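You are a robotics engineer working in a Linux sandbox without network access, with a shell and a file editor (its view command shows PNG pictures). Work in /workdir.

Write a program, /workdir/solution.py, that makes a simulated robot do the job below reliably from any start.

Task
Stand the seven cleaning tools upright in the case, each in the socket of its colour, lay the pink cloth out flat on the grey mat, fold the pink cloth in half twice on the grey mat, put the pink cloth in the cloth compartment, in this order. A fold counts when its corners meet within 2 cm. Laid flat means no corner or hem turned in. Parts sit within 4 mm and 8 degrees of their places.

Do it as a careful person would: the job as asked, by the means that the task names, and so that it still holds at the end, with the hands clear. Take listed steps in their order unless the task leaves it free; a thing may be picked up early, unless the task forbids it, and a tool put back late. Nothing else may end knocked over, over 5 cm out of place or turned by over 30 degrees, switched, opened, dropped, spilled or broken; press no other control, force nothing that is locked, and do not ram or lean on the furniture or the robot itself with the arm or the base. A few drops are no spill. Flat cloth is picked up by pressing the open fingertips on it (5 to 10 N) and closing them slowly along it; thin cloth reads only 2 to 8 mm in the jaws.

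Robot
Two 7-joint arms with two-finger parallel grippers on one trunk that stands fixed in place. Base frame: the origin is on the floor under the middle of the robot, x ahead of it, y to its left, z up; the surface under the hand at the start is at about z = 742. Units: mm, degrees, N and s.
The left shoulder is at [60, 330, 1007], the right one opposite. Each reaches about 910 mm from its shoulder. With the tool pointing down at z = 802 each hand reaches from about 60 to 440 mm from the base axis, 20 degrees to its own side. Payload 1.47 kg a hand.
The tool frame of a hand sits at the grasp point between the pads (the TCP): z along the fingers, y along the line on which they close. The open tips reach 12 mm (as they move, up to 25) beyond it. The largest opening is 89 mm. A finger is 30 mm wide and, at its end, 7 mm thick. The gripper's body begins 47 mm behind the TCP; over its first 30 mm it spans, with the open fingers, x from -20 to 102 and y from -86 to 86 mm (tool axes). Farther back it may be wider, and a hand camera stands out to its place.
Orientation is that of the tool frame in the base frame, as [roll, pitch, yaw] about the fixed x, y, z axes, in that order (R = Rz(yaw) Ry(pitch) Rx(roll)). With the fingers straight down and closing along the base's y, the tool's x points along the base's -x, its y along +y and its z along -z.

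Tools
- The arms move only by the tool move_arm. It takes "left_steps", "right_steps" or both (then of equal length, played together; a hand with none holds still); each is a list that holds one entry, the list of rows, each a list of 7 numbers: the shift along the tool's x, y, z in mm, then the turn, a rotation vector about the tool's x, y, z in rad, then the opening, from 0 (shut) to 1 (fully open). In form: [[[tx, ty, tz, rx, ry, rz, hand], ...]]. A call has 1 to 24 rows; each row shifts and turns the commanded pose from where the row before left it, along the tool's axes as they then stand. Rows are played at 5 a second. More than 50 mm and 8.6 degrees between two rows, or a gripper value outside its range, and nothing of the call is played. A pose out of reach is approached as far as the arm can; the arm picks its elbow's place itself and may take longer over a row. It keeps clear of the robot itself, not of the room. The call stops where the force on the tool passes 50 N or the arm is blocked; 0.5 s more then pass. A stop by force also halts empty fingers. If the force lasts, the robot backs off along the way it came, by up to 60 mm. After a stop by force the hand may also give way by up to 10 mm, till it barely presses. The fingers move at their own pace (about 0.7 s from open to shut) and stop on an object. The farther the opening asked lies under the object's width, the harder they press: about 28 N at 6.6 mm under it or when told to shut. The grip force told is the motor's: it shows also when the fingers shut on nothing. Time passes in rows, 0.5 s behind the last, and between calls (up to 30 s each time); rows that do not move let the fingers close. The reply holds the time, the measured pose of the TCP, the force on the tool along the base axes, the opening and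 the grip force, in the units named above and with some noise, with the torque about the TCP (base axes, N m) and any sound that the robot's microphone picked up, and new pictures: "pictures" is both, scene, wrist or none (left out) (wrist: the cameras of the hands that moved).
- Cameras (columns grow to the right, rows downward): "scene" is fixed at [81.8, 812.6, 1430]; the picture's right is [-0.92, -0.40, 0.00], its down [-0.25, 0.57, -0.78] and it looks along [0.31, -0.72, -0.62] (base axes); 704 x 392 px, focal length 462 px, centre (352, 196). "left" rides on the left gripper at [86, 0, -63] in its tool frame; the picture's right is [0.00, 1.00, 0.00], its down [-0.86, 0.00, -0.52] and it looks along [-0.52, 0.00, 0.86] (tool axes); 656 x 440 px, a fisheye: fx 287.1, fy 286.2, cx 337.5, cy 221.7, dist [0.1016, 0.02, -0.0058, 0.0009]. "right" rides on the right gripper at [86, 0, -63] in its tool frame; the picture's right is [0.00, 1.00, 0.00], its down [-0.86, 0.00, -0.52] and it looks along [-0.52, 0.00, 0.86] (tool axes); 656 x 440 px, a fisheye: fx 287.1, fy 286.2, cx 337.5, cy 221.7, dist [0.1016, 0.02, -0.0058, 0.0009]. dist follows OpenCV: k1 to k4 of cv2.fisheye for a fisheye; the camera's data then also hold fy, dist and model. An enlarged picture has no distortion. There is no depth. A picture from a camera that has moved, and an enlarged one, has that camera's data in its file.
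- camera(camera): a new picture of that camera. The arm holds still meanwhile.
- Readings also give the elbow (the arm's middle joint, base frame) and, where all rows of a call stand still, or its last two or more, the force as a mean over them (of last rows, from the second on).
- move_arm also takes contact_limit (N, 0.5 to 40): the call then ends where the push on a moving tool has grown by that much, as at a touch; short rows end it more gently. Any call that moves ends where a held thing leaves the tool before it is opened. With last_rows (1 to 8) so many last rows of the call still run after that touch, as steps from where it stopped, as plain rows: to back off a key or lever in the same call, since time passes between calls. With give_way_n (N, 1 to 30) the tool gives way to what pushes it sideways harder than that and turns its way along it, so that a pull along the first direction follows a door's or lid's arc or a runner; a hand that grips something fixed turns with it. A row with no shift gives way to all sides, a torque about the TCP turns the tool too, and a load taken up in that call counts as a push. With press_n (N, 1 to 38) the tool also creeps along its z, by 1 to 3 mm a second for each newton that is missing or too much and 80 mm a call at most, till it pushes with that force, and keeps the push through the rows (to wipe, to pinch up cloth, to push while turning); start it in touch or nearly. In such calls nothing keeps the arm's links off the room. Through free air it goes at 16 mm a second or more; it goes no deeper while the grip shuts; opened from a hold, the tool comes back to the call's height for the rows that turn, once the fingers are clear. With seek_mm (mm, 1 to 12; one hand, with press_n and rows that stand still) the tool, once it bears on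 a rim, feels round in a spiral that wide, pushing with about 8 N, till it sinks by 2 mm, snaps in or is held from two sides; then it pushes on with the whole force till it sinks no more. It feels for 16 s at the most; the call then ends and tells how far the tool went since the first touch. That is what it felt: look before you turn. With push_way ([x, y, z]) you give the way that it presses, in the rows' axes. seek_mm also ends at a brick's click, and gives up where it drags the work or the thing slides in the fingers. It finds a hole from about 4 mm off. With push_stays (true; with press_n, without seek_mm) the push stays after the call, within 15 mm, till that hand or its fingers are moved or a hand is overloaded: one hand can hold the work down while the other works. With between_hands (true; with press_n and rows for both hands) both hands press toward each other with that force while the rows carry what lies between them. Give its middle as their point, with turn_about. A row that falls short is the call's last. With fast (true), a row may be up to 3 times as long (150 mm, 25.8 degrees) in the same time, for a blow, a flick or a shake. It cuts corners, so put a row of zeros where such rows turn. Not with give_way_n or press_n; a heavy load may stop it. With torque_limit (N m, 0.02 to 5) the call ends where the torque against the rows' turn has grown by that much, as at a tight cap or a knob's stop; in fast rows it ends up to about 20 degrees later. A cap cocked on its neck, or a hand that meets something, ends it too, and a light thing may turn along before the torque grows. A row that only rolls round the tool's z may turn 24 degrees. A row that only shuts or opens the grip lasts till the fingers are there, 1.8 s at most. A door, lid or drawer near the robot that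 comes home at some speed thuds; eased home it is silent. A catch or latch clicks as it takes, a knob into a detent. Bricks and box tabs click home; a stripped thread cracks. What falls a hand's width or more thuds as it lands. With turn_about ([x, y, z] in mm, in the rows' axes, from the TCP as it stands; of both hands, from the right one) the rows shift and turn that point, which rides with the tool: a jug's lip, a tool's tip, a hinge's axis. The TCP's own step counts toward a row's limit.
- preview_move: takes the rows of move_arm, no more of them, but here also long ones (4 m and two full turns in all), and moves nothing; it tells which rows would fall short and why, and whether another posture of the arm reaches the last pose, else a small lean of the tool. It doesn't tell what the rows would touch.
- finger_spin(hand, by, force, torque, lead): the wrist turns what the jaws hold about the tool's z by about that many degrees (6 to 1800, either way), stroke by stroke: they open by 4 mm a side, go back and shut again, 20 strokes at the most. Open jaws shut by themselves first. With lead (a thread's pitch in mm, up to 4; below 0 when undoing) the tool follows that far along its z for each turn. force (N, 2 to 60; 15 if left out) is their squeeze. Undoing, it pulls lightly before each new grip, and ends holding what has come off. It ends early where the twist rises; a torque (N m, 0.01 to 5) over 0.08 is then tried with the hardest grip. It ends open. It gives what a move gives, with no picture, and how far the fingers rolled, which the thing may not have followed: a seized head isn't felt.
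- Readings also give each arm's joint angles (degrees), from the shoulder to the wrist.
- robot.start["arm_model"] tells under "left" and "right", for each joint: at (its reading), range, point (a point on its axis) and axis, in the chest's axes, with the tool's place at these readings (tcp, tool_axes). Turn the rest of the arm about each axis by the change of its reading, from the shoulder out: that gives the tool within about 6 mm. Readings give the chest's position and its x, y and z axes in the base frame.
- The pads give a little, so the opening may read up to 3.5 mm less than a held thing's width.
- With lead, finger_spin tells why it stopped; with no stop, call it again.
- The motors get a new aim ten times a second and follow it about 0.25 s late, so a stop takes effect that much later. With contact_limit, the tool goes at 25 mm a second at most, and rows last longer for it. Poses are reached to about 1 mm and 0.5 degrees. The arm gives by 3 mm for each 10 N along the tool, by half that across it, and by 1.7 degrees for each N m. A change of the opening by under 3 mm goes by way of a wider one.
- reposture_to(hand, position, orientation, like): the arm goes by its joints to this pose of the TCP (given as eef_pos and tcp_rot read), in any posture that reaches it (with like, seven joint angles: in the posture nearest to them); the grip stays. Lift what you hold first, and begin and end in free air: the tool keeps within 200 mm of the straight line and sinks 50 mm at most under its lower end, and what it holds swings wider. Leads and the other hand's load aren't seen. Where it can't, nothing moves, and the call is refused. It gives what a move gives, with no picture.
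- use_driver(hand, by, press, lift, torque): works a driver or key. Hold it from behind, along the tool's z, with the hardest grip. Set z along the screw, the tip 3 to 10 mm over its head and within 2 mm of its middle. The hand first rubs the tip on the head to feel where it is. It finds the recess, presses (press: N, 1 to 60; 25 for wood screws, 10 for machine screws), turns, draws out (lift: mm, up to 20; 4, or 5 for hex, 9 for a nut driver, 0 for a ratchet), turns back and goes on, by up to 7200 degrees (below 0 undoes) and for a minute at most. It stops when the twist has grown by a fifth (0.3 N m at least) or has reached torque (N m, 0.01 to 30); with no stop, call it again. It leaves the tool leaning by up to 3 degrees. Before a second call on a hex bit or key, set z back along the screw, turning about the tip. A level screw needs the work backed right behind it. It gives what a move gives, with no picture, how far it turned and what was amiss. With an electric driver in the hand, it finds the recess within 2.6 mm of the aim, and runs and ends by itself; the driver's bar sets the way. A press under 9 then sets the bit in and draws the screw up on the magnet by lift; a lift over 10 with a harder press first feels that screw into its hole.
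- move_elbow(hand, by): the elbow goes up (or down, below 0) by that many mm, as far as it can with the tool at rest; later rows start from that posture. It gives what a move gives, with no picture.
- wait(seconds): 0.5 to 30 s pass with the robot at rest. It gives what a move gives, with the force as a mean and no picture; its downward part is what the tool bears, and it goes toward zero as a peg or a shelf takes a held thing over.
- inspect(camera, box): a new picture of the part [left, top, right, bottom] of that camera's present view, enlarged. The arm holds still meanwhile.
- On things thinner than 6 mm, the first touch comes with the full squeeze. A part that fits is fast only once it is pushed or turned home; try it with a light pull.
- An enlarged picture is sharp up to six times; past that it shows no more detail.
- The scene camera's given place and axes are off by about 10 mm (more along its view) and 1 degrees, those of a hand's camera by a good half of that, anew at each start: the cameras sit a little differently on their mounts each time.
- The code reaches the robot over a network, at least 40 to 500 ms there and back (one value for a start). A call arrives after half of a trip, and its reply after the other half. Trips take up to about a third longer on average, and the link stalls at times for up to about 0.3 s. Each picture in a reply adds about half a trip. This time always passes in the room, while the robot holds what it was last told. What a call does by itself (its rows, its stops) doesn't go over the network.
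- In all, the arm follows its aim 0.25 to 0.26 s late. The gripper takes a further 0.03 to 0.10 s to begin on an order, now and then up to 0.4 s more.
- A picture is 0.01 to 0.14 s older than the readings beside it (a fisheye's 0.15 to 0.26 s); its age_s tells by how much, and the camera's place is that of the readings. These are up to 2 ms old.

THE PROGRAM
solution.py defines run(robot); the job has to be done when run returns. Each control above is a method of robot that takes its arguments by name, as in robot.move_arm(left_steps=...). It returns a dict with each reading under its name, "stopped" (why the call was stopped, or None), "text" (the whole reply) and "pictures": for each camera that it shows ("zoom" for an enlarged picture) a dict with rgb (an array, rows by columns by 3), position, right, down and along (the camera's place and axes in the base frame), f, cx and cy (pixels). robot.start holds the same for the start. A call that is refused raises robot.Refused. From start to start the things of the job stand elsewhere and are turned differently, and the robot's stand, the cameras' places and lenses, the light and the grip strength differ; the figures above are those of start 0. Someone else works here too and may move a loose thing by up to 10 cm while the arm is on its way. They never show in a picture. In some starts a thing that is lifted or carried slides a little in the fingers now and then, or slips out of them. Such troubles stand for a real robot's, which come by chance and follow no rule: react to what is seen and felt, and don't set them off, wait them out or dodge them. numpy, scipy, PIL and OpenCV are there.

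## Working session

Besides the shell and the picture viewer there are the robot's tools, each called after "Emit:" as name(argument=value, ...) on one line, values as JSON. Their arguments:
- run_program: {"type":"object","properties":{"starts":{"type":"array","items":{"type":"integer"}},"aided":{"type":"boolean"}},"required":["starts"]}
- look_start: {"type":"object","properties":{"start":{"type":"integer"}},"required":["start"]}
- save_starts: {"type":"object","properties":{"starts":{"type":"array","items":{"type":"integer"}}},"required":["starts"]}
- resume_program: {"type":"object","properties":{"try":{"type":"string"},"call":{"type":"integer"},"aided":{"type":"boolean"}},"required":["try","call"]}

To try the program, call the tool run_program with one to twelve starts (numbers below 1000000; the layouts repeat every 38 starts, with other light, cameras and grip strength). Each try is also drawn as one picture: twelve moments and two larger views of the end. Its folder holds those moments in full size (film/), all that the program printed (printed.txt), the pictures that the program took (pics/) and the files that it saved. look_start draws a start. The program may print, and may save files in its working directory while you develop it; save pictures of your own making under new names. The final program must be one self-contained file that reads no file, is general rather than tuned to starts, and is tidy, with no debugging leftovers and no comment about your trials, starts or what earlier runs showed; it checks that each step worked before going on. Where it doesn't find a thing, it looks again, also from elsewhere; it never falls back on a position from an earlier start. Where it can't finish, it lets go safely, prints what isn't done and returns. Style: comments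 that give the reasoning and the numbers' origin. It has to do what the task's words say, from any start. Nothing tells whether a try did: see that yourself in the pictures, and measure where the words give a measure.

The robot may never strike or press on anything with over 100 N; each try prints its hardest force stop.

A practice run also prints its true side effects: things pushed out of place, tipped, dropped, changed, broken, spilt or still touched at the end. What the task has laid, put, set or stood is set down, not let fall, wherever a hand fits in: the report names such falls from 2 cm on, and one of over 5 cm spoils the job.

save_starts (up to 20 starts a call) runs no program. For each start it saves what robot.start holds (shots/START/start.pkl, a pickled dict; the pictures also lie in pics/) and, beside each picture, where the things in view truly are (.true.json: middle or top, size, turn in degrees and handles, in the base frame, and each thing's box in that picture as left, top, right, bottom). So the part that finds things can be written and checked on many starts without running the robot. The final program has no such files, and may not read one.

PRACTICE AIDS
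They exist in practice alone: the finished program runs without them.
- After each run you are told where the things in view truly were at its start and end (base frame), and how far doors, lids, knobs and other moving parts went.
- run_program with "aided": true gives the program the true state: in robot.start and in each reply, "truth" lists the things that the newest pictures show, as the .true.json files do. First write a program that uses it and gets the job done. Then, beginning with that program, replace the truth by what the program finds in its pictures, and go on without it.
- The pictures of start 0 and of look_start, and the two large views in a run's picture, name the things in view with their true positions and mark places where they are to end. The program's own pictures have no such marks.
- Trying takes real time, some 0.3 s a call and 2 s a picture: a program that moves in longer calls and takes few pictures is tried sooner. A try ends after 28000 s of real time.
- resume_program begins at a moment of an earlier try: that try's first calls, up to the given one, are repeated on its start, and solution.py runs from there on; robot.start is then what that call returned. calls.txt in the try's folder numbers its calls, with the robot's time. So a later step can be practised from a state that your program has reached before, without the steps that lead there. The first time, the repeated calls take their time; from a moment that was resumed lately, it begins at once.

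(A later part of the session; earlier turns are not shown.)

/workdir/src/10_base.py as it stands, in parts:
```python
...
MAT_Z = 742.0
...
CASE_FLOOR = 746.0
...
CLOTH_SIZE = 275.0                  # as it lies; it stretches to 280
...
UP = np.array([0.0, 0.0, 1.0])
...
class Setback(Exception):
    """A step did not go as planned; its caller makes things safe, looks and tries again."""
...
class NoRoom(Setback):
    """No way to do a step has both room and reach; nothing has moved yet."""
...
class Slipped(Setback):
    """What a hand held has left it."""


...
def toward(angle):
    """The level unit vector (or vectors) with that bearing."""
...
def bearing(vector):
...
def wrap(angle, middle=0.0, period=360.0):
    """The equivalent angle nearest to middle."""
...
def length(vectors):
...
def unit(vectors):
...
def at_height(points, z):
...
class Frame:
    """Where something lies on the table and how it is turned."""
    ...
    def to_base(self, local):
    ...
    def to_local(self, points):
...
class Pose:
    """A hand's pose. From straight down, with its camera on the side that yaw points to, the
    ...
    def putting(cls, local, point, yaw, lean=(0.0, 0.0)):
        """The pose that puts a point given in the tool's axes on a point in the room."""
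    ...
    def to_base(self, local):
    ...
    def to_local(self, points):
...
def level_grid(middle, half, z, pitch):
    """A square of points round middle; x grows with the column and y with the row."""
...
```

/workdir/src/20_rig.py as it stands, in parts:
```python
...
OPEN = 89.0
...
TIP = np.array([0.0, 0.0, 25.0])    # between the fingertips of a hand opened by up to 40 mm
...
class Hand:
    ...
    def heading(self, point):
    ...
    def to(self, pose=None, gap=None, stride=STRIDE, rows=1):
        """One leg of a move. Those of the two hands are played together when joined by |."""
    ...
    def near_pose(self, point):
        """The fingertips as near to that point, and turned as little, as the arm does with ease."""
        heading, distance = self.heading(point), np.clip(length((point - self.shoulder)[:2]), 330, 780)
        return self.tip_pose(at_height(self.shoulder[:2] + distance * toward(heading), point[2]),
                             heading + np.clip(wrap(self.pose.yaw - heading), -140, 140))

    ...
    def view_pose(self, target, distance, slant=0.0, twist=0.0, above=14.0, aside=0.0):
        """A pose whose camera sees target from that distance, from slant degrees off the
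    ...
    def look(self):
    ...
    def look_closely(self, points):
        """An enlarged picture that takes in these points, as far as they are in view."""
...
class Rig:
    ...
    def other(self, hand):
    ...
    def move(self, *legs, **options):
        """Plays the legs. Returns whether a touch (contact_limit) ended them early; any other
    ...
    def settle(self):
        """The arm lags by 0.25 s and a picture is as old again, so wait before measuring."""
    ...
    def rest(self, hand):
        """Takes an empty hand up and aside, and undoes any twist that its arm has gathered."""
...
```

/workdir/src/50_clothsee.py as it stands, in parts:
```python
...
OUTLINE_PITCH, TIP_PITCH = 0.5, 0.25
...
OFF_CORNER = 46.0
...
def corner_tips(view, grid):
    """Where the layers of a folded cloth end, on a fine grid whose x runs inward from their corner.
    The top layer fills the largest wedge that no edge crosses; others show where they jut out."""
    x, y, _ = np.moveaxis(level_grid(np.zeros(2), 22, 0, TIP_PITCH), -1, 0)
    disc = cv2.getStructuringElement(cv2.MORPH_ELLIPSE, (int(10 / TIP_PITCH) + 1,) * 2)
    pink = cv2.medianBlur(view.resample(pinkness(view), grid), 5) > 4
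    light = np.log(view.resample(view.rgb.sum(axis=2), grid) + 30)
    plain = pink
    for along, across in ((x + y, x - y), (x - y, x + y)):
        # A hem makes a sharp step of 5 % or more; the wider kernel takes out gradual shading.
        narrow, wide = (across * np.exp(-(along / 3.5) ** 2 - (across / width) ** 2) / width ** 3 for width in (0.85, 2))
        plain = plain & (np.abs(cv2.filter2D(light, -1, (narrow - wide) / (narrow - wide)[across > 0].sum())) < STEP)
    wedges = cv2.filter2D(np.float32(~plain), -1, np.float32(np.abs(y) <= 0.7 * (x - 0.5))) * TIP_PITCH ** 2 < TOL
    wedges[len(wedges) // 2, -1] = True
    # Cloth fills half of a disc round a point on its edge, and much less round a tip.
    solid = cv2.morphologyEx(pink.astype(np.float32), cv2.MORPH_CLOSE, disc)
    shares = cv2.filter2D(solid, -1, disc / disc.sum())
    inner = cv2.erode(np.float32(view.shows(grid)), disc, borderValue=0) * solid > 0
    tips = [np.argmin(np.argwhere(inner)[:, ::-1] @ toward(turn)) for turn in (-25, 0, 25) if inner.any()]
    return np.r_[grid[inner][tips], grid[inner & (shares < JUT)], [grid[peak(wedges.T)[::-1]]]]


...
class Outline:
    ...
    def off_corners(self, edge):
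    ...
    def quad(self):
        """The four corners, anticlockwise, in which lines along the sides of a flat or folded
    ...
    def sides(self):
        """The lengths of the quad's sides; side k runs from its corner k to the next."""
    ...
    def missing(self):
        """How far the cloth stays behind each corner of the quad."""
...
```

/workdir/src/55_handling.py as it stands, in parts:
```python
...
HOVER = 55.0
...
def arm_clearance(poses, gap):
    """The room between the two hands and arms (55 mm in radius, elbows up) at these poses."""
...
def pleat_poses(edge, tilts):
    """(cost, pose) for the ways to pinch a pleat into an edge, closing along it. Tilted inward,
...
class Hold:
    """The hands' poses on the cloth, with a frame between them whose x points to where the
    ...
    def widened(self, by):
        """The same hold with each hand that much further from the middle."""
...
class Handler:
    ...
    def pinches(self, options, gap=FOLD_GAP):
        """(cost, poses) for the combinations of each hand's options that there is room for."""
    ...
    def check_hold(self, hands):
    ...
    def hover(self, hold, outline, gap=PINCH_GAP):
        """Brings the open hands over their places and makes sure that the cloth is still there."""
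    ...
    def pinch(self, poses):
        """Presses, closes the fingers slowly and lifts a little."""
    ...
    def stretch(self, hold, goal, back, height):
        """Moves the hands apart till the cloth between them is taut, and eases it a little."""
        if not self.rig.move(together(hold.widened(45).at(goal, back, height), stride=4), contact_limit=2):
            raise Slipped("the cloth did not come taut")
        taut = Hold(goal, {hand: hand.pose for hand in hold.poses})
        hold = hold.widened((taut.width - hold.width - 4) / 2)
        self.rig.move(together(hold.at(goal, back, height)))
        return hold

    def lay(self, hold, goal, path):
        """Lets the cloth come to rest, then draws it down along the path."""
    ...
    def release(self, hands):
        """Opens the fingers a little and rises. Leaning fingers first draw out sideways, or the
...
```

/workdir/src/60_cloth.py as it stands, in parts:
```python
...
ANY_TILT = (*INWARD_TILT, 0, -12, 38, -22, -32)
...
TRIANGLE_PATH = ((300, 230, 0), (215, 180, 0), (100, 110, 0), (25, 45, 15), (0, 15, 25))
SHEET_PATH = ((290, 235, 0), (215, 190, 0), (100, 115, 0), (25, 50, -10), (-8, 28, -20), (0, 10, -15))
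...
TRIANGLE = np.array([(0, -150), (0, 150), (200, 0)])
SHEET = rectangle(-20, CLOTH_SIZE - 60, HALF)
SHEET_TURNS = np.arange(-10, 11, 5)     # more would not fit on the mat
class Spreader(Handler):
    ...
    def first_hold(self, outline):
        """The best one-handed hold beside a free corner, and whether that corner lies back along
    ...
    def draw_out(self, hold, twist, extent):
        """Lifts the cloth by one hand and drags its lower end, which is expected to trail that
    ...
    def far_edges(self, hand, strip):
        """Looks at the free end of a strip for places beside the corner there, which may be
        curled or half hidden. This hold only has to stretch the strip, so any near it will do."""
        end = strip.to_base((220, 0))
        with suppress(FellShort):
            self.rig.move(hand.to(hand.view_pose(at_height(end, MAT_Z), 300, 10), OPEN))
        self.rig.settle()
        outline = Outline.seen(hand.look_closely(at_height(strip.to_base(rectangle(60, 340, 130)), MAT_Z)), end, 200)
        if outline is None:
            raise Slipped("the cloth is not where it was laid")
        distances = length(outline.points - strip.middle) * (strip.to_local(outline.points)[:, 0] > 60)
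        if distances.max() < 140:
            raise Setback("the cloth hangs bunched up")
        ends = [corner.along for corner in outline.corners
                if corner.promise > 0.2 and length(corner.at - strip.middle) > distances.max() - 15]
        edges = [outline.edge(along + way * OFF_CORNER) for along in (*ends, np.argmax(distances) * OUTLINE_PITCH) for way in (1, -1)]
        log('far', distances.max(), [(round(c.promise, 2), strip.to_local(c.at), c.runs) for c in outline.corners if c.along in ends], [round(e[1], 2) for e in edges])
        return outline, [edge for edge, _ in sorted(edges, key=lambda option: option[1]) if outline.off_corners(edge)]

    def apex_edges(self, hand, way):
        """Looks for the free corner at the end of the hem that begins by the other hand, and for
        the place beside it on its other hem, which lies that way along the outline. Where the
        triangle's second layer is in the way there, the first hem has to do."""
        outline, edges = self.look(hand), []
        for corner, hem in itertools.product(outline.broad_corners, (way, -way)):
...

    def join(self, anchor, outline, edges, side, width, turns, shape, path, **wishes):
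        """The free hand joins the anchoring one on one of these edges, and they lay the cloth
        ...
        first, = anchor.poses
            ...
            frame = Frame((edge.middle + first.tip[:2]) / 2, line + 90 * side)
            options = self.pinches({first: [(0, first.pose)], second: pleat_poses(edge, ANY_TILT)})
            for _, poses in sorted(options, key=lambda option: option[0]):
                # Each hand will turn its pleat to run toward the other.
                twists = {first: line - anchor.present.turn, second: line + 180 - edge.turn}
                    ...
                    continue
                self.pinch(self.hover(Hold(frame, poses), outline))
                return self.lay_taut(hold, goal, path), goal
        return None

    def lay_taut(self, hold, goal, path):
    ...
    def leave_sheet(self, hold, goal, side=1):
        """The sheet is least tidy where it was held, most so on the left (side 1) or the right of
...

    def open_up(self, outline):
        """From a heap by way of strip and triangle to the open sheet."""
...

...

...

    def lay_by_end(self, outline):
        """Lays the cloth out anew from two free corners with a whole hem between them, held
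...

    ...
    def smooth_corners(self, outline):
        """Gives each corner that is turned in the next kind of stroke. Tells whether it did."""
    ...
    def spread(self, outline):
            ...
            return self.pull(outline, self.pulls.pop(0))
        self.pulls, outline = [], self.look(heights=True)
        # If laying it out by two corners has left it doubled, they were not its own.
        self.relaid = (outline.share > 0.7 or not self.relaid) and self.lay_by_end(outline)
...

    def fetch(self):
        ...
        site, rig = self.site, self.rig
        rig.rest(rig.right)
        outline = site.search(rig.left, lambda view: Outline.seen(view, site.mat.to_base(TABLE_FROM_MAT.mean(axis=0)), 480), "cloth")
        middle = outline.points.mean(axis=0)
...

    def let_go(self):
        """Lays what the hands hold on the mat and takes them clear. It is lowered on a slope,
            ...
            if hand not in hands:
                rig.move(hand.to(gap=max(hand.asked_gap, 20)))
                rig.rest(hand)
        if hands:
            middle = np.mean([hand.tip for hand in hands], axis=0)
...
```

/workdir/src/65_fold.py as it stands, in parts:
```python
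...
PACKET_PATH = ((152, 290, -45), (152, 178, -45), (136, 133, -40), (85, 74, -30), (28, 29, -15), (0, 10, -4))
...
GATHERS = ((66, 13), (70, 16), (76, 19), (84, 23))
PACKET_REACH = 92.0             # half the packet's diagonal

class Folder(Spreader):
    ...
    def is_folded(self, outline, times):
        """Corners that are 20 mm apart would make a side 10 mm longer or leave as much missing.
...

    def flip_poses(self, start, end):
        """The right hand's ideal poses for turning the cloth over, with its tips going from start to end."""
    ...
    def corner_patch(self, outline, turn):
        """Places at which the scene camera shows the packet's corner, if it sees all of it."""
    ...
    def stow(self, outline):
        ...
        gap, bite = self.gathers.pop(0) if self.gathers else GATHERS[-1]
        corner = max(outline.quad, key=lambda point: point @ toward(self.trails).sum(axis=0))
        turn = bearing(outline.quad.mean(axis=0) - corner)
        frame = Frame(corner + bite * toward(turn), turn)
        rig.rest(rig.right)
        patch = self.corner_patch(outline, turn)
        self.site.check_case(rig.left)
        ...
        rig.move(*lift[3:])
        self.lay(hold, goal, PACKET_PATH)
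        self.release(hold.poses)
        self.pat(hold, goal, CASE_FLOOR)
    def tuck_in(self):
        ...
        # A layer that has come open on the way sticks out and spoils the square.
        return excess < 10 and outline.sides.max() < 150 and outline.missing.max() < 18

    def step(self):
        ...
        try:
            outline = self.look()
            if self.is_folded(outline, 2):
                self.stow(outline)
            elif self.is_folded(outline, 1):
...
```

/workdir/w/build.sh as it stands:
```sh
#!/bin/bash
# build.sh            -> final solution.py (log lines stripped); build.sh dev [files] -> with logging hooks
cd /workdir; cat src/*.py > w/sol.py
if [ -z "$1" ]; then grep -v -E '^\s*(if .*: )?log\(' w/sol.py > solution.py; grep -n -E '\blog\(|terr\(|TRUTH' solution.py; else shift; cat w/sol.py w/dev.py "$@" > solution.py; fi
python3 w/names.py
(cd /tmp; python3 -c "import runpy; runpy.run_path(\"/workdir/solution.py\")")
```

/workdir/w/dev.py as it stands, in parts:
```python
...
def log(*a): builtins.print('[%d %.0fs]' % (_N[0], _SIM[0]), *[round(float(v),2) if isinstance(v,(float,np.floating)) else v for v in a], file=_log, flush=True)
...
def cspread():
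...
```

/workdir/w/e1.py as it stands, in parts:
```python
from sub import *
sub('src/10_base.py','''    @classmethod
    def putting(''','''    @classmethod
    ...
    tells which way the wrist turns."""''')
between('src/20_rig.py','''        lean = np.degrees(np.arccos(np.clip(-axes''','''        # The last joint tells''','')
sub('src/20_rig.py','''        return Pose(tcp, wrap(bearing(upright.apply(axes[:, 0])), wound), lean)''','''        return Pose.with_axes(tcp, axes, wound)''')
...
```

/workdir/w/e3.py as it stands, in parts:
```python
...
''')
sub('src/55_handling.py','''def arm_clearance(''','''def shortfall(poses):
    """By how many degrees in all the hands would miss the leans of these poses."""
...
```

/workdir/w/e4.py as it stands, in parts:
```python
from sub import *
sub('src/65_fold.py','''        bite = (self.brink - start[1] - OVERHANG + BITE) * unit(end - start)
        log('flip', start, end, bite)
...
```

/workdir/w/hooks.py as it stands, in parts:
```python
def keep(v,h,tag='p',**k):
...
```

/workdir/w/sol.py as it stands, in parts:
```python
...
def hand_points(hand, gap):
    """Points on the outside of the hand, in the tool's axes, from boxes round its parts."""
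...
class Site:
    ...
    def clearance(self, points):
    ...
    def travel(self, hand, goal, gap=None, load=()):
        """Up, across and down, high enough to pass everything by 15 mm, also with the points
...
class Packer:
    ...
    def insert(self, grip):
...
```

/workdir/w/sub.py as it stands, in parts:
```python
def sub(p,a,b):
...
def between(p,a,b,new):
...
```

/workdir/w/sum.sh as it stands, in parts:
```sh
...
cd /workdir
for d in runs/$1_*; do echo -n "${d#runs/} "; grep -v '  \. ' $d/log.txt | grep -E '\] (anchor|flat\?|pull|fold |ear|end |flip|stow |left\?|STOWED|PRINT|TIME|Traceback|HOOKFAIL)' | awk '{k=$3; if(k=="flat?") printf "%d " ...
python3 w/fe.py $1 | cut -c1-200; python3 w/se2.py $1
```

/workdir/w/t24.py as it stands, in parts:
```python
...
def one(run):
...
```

View /workdir/w/a.png

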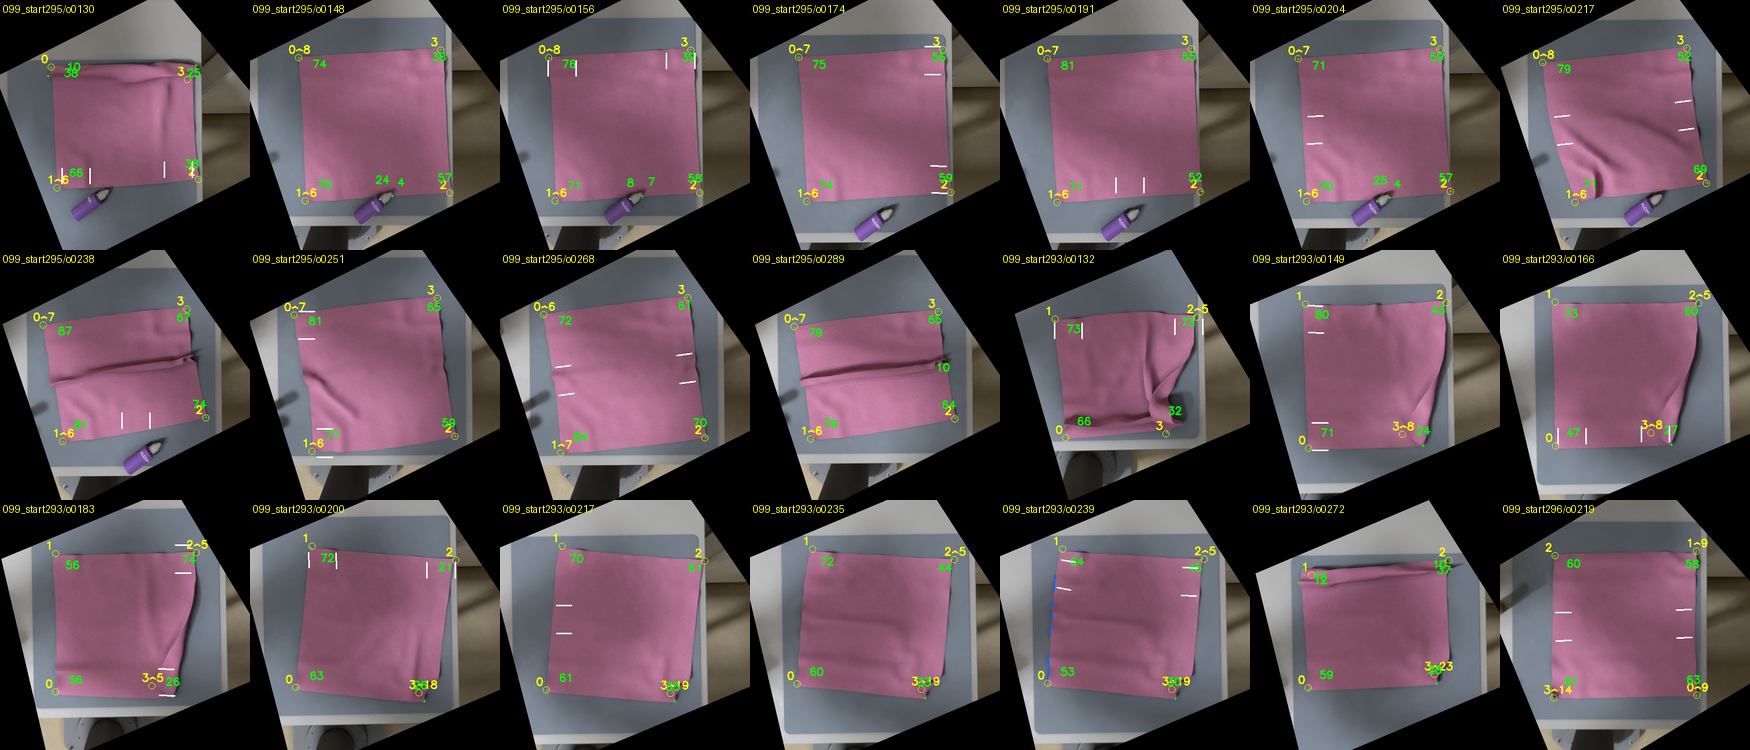

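```bash
cd /workdir; python3 - <<'E'
import sys; sys.path.insert(0,'w')
from sub import sub, between
f='src/50_clothsee.py'
sub(f,"< STEP)","< 0.04)"); sub(f,"step of 5 %","step of 4 %"); sub(f,"< TOL","< 2"); sub(f,"shares < JUT","shares < 0.39")

f='src/55_handling.py'
sub(f,'''        hold = hold.widened((taut.width - hold.width - 4) / 2)
''','''        if taut.width < 2 / 3 * hold.width:
            raise Slipped("the hands hold the cloth too close together")
        hold = hold.widened((taut.width - hold.width - 4) / 2)
''')
sub('src/10_base.py','"""What a hand held has left it."""','"""A hand does not hold what it should."""')

f='src/60_cloth.py'
between(f,'''        edges = [outline.edge(along + way * OFF_CORNER) for along in (*ends''','''    def apex_edges''','''        edges = [(*outline.edge(along + way * OFF_CORNER), way) for along in (*ends, np.argmax(distances) * OUTLINE_PITCH) for way in (1, -1)]
        log('far', distances.max(), [(round(c.promise, 2), strip.to_local(c.at), c.runs) for c in outline.corners if c.along in ends], [round(e[1], 2) for e in edges])
        return outline, [(edge, way) for edge, _, way in sorted(edges, key=lambda option: option[1]) if outline.off_corners(edge)]

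''')
sub(f,'''        """Looks at the free end of a strip for places beside the corner there, which may be
        curled or half hidden. This hold only has to stretch the strip, so any near it will do."""''','''        """Looks at the free end of a strip for (edge, way) beside the corner there. That may be
        curled or half hidden, so the strip's furthest point counts as a corner too."""''')
sub(f,'''    def join(self, anchor,''','''    def pinches_beside(self, first, edge):
        """The poses, best first, in which the other hand can pinch an edge while this one holds on."""
        options = self.pinches({first: [(0, first.pose)], self.rig.other(first): pleat_poses(edge, ANY_TILT)})
        return [poses for _, poses in sorted(options, key=lambda option: option[0])]

    def take_over(self, first, outline, edges):
        """The other hand takes the cloth from this one. Returns its hold and way, or None."""
        for edge, way in edges:
            for poses in self.pinches_beside(first, edge):
                poses = self.hover(Hold(edge, poses), outline)
                self.pinch(poses)
                self.release([first])
                return Hold(edge, poses), way
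        return None

    def join(self, anchor,''')
sub(f,'''            options = self.pinches({first: [(0, first.pose)], second: pleat_poses(edge, ANY_TILT)})
            for _, poses in sorted(options, key=lambda option: option[0]):
''','''            for poses in self.pinches_beside(first, edge):
''')
sub(f,'''                self.pinch(self.hover(Hold(frame, poses), outline))
                return self.lay_taut(hold, goal, path), goal
''','''                # Till they stretch the cloth, the hands are no further apart than now.
                span = length(first.tip - poses[second].to_base(TIP) - 30 * UP)
                if arm_clearance(hold.widened((span - hold.width) / 2 - 6).poses, 0) > 5:
                    self.pinch(self.hover(Hold(frame, poses), outline))
                    return self.lay_taut(hold, goal, path), goal
''')
between(f,'''    def open_up(self''','''    def lay_by_end''','''    def open_strip(self, anchor, way, outline, edges):
        """From the strip by way of the triangle to the sheet. Tells whether it got there."""
        first, = anchor.poses
        second = self.rig.other(first)

        def apex_cost(goal):
            """Will the second arm get past the first one to the apex?"""
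            tips = {first: (0, 150 * way), second: (160, -20 * way)}
            poses = {hand: Pose.putting(TIP, at_height(goal.to_base(tip), MAT_Z + HOVER * (hand is second)),
                                        hand.heading(goal.middle)) for hand, tip in tips.items()}
            return (max(40 - arm_clearance(poses, 0), 0) / 10
                    + max(length((poses[second].tcp - second.shoulder)[:2]) - 660, 0) / 15)

        if not self.join(anchor, outline, edges, way, 300, way * np.arange(-40, 21, 10), TRIANGLE, TRIANGLE_PATH, sequel=apex_cost):
            raise NoRoom("the second hand found no place on the cloth")
        self.release([second])
        laid = self.join(anchor, *self.apex_edges(second, -way), -way, 245, SHEET_TURNS, SHEET, SHEET_PATH, shift=(100, 40 * way))
        if laid:
            self.leave_sheet(*laid, -way)
        return bool(laid)

    def open_up(self, outline):
        """A hold beside a first corner is the hardest to come by, so it is kept for several tries."""
        anchor, way = self.first_hold(outline)
        self.pinch(self.hover(anchor, outline))
        self.known_corners, twist, extent = [], 0, CLOTH_SIZE + 5
        for _ in range(5):
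            first, = anchor.poses
            strip = self.draw_out(anchor, twist, extent)
            outline, edges = self.far_edges(self.rig.other(first), strip)
            end = strip.to_local(outline.points)[:, 0].max()
            try:
                # Hanging freely it trails some 260 mm. If not, its far end makes a better hold.
                taken = end < 212 and self.take_over(first, outline, edges)
                if taken:
                    (anchor, way), twist, extent = taken, 0, CLOTH_SIZE + 5
                elif self.open_strip(anchor, way, outline, [edge for edge, _ in edges]):
                    return
            except NoRoom:      # another side of the strip is turned up, and its end brought nearer
                twist, extent = (twist + 120) % 180 - 60, max(min(extent - 30, end), 160)
            except Slipped:
                self.check_hold([first])
            log('again', [hand.name for hand in anchor.poses], way, twist, extent)
            self.withdraw(self.rig.other(*anchor.poses))
        raise Setback("the cloth did not come open")

''')
sub(f,'''        self.pulls, outline = [], self.look(heights=True)
''','''        if outline.share > 0.95 and self.smooth_corners(outline):
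            return
        self.pulls, outline = [], self.look(heights=True)
''')
sub(f,'''                rig.move(hand.to(gap=max(hand.asked_gap, 20)))
                rig.rest(hand)
''','''                self.withdraw(hand)
''')
sub(f,'''    def let_go(self):''','''    def withdraw(self, hand):
        self.rig.move(hand.to(gap=max(hand.asked_gap, 20)))
        self.rig.rest(hand)

    def let_go(self):''')
sub('src/20_rig.py','''                             heading + np.clip(wrap(self.pose.yaw - heading), -140, 140))''','''                             heading + np.clip(wrap(self.pose.yaw - heading), -140, 140), np.clip(self.pose.lean, -15, 15))''')

f='src/65_fold.py'
sub(f,'''    def flip_poses(self''','''    def loose_corner(self, outline):
        """The frame at the packet's four free tips, its x pointing along the diagonal."""
        corner = max(outline.quad, key=lambda point: point @ toward(self.trails).sum(axis=0))
        return Frame(corner, bearing(outline.quad.mean(axis=0) - corner))

    def corners_meet(self, outline, ground):
        """Whether the packet's four tips are as close together as the task asks. A view shows
        only what lies across its line of sight, so it is taken from above and from two sides."""
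        site, hand, corner = self.site, self.rig.left, self.loose_corner(outline)
        grid = at_height(corner.to_base(level_grid(np.array([20, 0]), 50, 0, TIP_PITCH)[..., :2]), ground + 6)
        tip, *_ = hems = at_height(corner.to_base([(0, 0), (30, 30), (30, -30)]), ground + 6)
        self.rig.rest(self.rig.right)
        for angle, side in ((0, 0), (36, 55), (36, -55)):
            slant, aside = angle * toward(corner.turn + side - hand.heading(tip))
            pose = hand.view_pose(tip, 300, slant, aside=aside)
            sights = np.linspace(hems, pose.to_base(hand.camera_at), 60).reshape(-1, 3)
            if angle and (site.clearance(sights) < 2 or site.clearance(pose.to_base(hand_points(hand, OPEN))) < 30):
                continue
            site.travel(hand, pose, OPEN)
            self.rig.settle()
            view = hand.look_closely(grid[::100, ::100])
            tips = np.cross(corner_tips(view, grid), unit(view.position - tip))
            log('TIPS', side, length(tips[:, None] - tips).max(), tiplog(view, hand, corner, ground))
            if length(tips[:, None] - tips).max() > FOLD_PLAY:
                return False
        return True

    def flip_poses(self''')
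sub(f,"PACKET_REACH = 92.0 ","FOLD_PLAY = 20.0                # how far apart the task allows the corners to be\nPACKET_REACH = 92.0 ")
between(f,'''        corner = max(outline.quad, key=lambda point: point @ toward(self.trails).sum(axis=0))
        turn =''','''        rig.rest(rig.right)
        patch''','''        corner = self.loose_corner(outline)
        frame = Frame(corner.to_base((bite, 0)), corner.turn)
''')
s=open(f).read().replace("self.corner_patch(outline, turn)","self.corner_patch(outline, frame.turn)"); open(f,'w').write(s)
sub(f,'''        self.lay(hold, goal, PACKET_PATH)
''','''        self.trails = [trail + goal.turn - frame.turn for trail in self.trails]
        self.lay(hold, goal, PACKET_PATH)
''')
sub(f,"and outline.missing.max() < 18\n","and outline.missing.max() < 18 and self.corners_meet(outline, CASE_FLOOR)\n")
sub(f,'''            if self.is_folded(outline, 2):
''','''            # A corner that has been gathered before stands up, but was found good by then.
            if self.is_folded(outline, 2) and (len(self.gathers) < len(GATHERS) or self.corners_meet(outline, MAT_Z)):
''')
sub(f,'''        try:
            outline = self.look()
''','''        if any(map(self.holding, self.rig.hands)):
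            self.let_go()
        try:
            outline = self.look()
''')
E
cat >> w/hooks.py <<'E'
def tiplog(v,h,c,z):
    try: keep(v,h,'m' if z<744 else 'n',out=c.turn+180,z=z,at=c.middle); return 'true %d'%max(cspread()[0])
    except Exception as e: return ''
E
sed -i "s/(anchor|flat/(anchor|again|TIPS|flat/; s/else if (k==\"left?\"/else if (k==\"TIPS\") printf \"T%d\/%s \",\$5,\$7; else if (k==\"again\") printf \"+%s \",substr(\$4,3,1); else if (k==\"left?\"/" w/sum.sh
w/build.sh dev w/hooks.py w/exp4.py; sed -n 70,200p w/dev.py | cut -c1-220; cat w/exp4.py; cat w/t8.py | head -60; cat w/t12.py
```

```text
    f = getattr(obj, name)
    def g(*a, **k): _safe(before, *a, **k); return f(*a, **k)
    setattr(obj, name, g)
_pre(Packer, 'take', lambda s, g, p: log('grip', g.kind.name, g.hand.name[0], g.tilt))
def shot(v, tag='t'): cv2.imwrite('%s%04d.png' % (tag, _N[0]), np.asarray(v.picture['rgb'])[..., ::-1])
def tipshot(hand): hand.rig.settle(); shot(hand.look_closely(hand.pose.to_base(TIP + np.array([[0, -55, -30], [30, 75, 45]]))))
def sceneshot(site, pts):
    rig=site.rig
    if not hasattr(site,'sv'): site.sv=View(rig.robot.camera(camera='scene')['pictures']['scene'],np.zeros(6))
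    p=np.clip(site.sv.project(pts),0,site.sv.size-1); shot(View(rig.robot.inspect(camera='scene',box=[int(v) for v in (*p.min(0),*p.max(0))])['pictures']['zoom'],np.zeros(6)),'s')
def _after_pinch(r, s, poses, *a, **k):
    for h in poses:
        tipshot(h); log('pinched', h.name[0], h.gap, 'corner', min((h.pose.to_local(c) - TIP for c in ctruth()), key=length, default=None))
def _mark(s, hold, o, *a):
    o._marks = list(hold.poses.values()); hasattr(o, '_dev') and _draw(o)
def cspread():
    C = ctruth(); return sorted(int(length(a - b)) for a, b in itertools.combinations(C, 2) if length(a - b) < 120), (C[:, 2] - 742).tolist()
_hook(Handler, 'pinch', _after_pinch)
_pre(Handler, 'hover', _mark)
_hook(Outline, 'measure_heights', lambda r, o, *a: hasattr(o, '_dev') and _draw(o))
_hook(Handler, 'stretch', lambda r, s, h, *a: log('taut', *[length(np.subtract(*(p.to_base(TIP) for p in x.poses.values()))) for x in (h, r)]))
def stage(site, name, hands=None, pic=False):
    rig = site.rig; hands = hands or rig.hands
    if pic:
        T = np.array([h.tip for h in hands]); sceneshot(site, np.r_[T + [120, 120, 20], T - [120, 120, -20], at_height(T + [120, 120, 0], 742), at_height(T - [120, 120, 0], 742)])
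    else: rig.robot.camera(camera='scene')
    C = ctruth(); log('STAGE', name, cspread()[0], 'top', TRUTH['pink cloth']['top_z'] - 742, *[h.name[0] + str(length(C - h.tip).astype(int)) for h in hands], (C - [0, 0, 742]).astype(int).tolist())
_run=run
def run(robot):
    try: _run(Spy(robot))
    except TimeoutError: log('TIME')
    except Exception: log(traceback.format_exc())
LIMIT=1000
# dry run of the cloth motions with a kinematic fake robot
from t4 import *
class Dry:
    def __init__(s,start): s.start=start; s.r=dict(start); s.n=0
    def move_arm(s,**k):
        for h,side in (('left',1),('right',-1)):
            for row in k.get(h+'_steps',[[]])[0][:4 if k.get('contact_limit')==2 else 99]:
                assert length(np.array(row[:3]))<50.01 and np.degrees(length(np.array(row[3:6])))<8.61,row
                R=Rotation.from_euler('xyz',s.r[h+'_tcp_rot'],degrees=True)
                s.r[h+'_eef_pos']=s.r[h+'_eef_pos']+R.apply(row[:3]); s.r[h+'_tcp_rot']=(R*Rotation.from_rotvec(row[3:6])).as_euler('xyz',degrees=True); s.r[h+'_finger_gap']=max(2.4,89*row[6]); s.r[h+'_joint angles']=EASY_POSTURE
        s.n+=len(next(iter(k.values()))[0])*.2+.5
        s.r['stopped']='as much as was asked' if k.get('contact_limit')==2 else None; return s.r
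    def __getattr__(s,n): return lambda **k: s.r
def dry(s):
    site=fake(s); site.tools={k:site.socket(k) for k in KINDS}; site.rig.robot=Dry(site.rig.robot.start)
    for h in site.rig.hands: site.rig.rest(h)
    return site
def poly(P): return Outline(np.concatenate([np.linspace(a,b,int(length(b-a)*2),endpoint=False) for a,b in zip(P,np.roll(P,-1,0))]))
if __name__=='__main__':
  for s in (0,1,11,16):
    site=dry(s); f=Folder(site); M=site.mat.to_base
    outs=iter([poly(M([(-60,-60),(60,-60),(60,60),(-60,60)])),poly(M([(-165,140),(40,-125),(140,-115),(130,-20)])),poly(M([(-140,140),(-140,-140),(140,-140),(140,140)]))])
    f.look=lambda *a: next(outs); import sol; sol.log=print; t=time.time()
    f.spread(); print(s,site.rig.robot.n,time.time()-t)
from t8 import *
import sol
def go(s,off):
    site=dry(s); site.tools={k:site.socket(k) for k in KINDS}; f=Folder(site); out=[]; rig=site.rig
    sol.log=lambda *a: a[0]=='flip' or out.append(' '.join('%.1f'%v if isinstance(v,float) else str(np.round(v).astype(int)) if isinstance(v,(list,np.ndarray)) else str(v) for v in a))
    sol.Outline.still_in=sol.Site.check_case=lambda *a: True; sol.Hand.look=sol.Hand.look_closely=lambda *a: None
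    G=[]; lay=f.lay
    def lay2(h,g,p): G.append(g); lay(h,g,p)
    f.lay=lay2; t=time.time(); fp=f.flip_poses; F=[]
    def fp2(*a): F.append(fp(*a)); return F[-1]
    f.flip_poses=fp2
    try:
        f.fold_once(poly(site.mat.to_base(off+rectangle(-HALF,HALF,HALF)))); rig.rest(rig.left); rig.rest(rig.right)
        P=G[-1].to_base(rectangle(-24,112,HALF)); f.fold_again(poly(P)); out.append(str([int(shortfall(i)) for i in F[-1]]))
        P[:,1]=np.maximum(P[:,1],P[:,1].mean()); rig.rest(rig.right); f.stow(poly(P))
    except Setback as e: out.append('SETBACK %s'%e)
    print(s,site.mat.middle,' '.join(out).replace('  ',' ').replace('[ ','['),'sim %d cpu %d'%(rig.robot.n,time.time()-t))
import os
for s in map(int,sys.argv[1:]): go(s,np.array(eval(os.environ.get("OFF","[25,0]"))))
```

```bash
cd /workdir; cat w/build.sh; wc -l src/*; cat w/exp4.py; cat w/sum.sh
```

```text
#!/bin/bash
# build.sh            -> final solution.py (log lines stripped); build.sh dev [files] -> with logging hooks
cd /workdir; cat src/*.py > w/sol.py
if [ -z "$1" ]; then grep -v -E '^\s*(if .*: )?log\(' w/sol.py > solution.py; grep -n -E '\blog\(|terr\(|TRUTH' solution.py; else shift; cat w/sol.py w/dev.py "$@" > solution.py; fi
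python3 w/names.py
(cd /tmp; python3 -c "import runpy; runpy.run_path(\"/workdir/solution.py\")")
   252 src/10_base.py
   231 src/20_rig.py
   142 src/30_find.py
   141 src/32_toolsee.py
   258 src/35_site.py
   242 src/40_tools.py
   221 src/50_clothsee.py
   252 src/55_handling.py
   415 src/60_cloth.py
   268 src/65_fold.py
    41 src/70_run.py
  2463 total
_run=run
def run(robot):
    try: _run(Spy(robot))
    except TimeoutError: log('TIME')
    except Exception: log(traceback.format_exc())
LIMIT=1000
#!/bin/bash
cd /workdir
for d in runs/$1_*; do echo -n "${d#runs/} "; grep -v '  \. ' $d/log.txt | grep -E '\] (anchor|again|TIPS|flat\?|pull|fold |ear|end |flip|stow |left\?|STOWED|PRINT|TIME|Traceback|HOOKFAIL)' | awk '{k=$3; if(k=="flat?") printf "%d ", $4*100; else if (k=="anchor") printf "A%s%s ", substr($4,1,1), $5; else if(k=="pull") printf "p"; else if (k=="end") {if(l!="end") printf "E"} else if (k=="PRINT") {t=$1 $2; $1=$2=$3=""; printf "<%s%s> ", t, substr($0,3,70)} else if (k=="TIPS") printf "T%d/%s ",$5,$7; else if (k=="again") printf "+%s ",substr($4,3,1); else if (k=="left?"||k=="STOWED") printf "%s%s ",k,$4; else printf "%s ", k; l=k}'; echo; done | sed 's/start//; s/Setback: //g' | cut -c1-700
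python3 w/fe.py $1 | cut -c1-200; python3 w/se2.py $1
```

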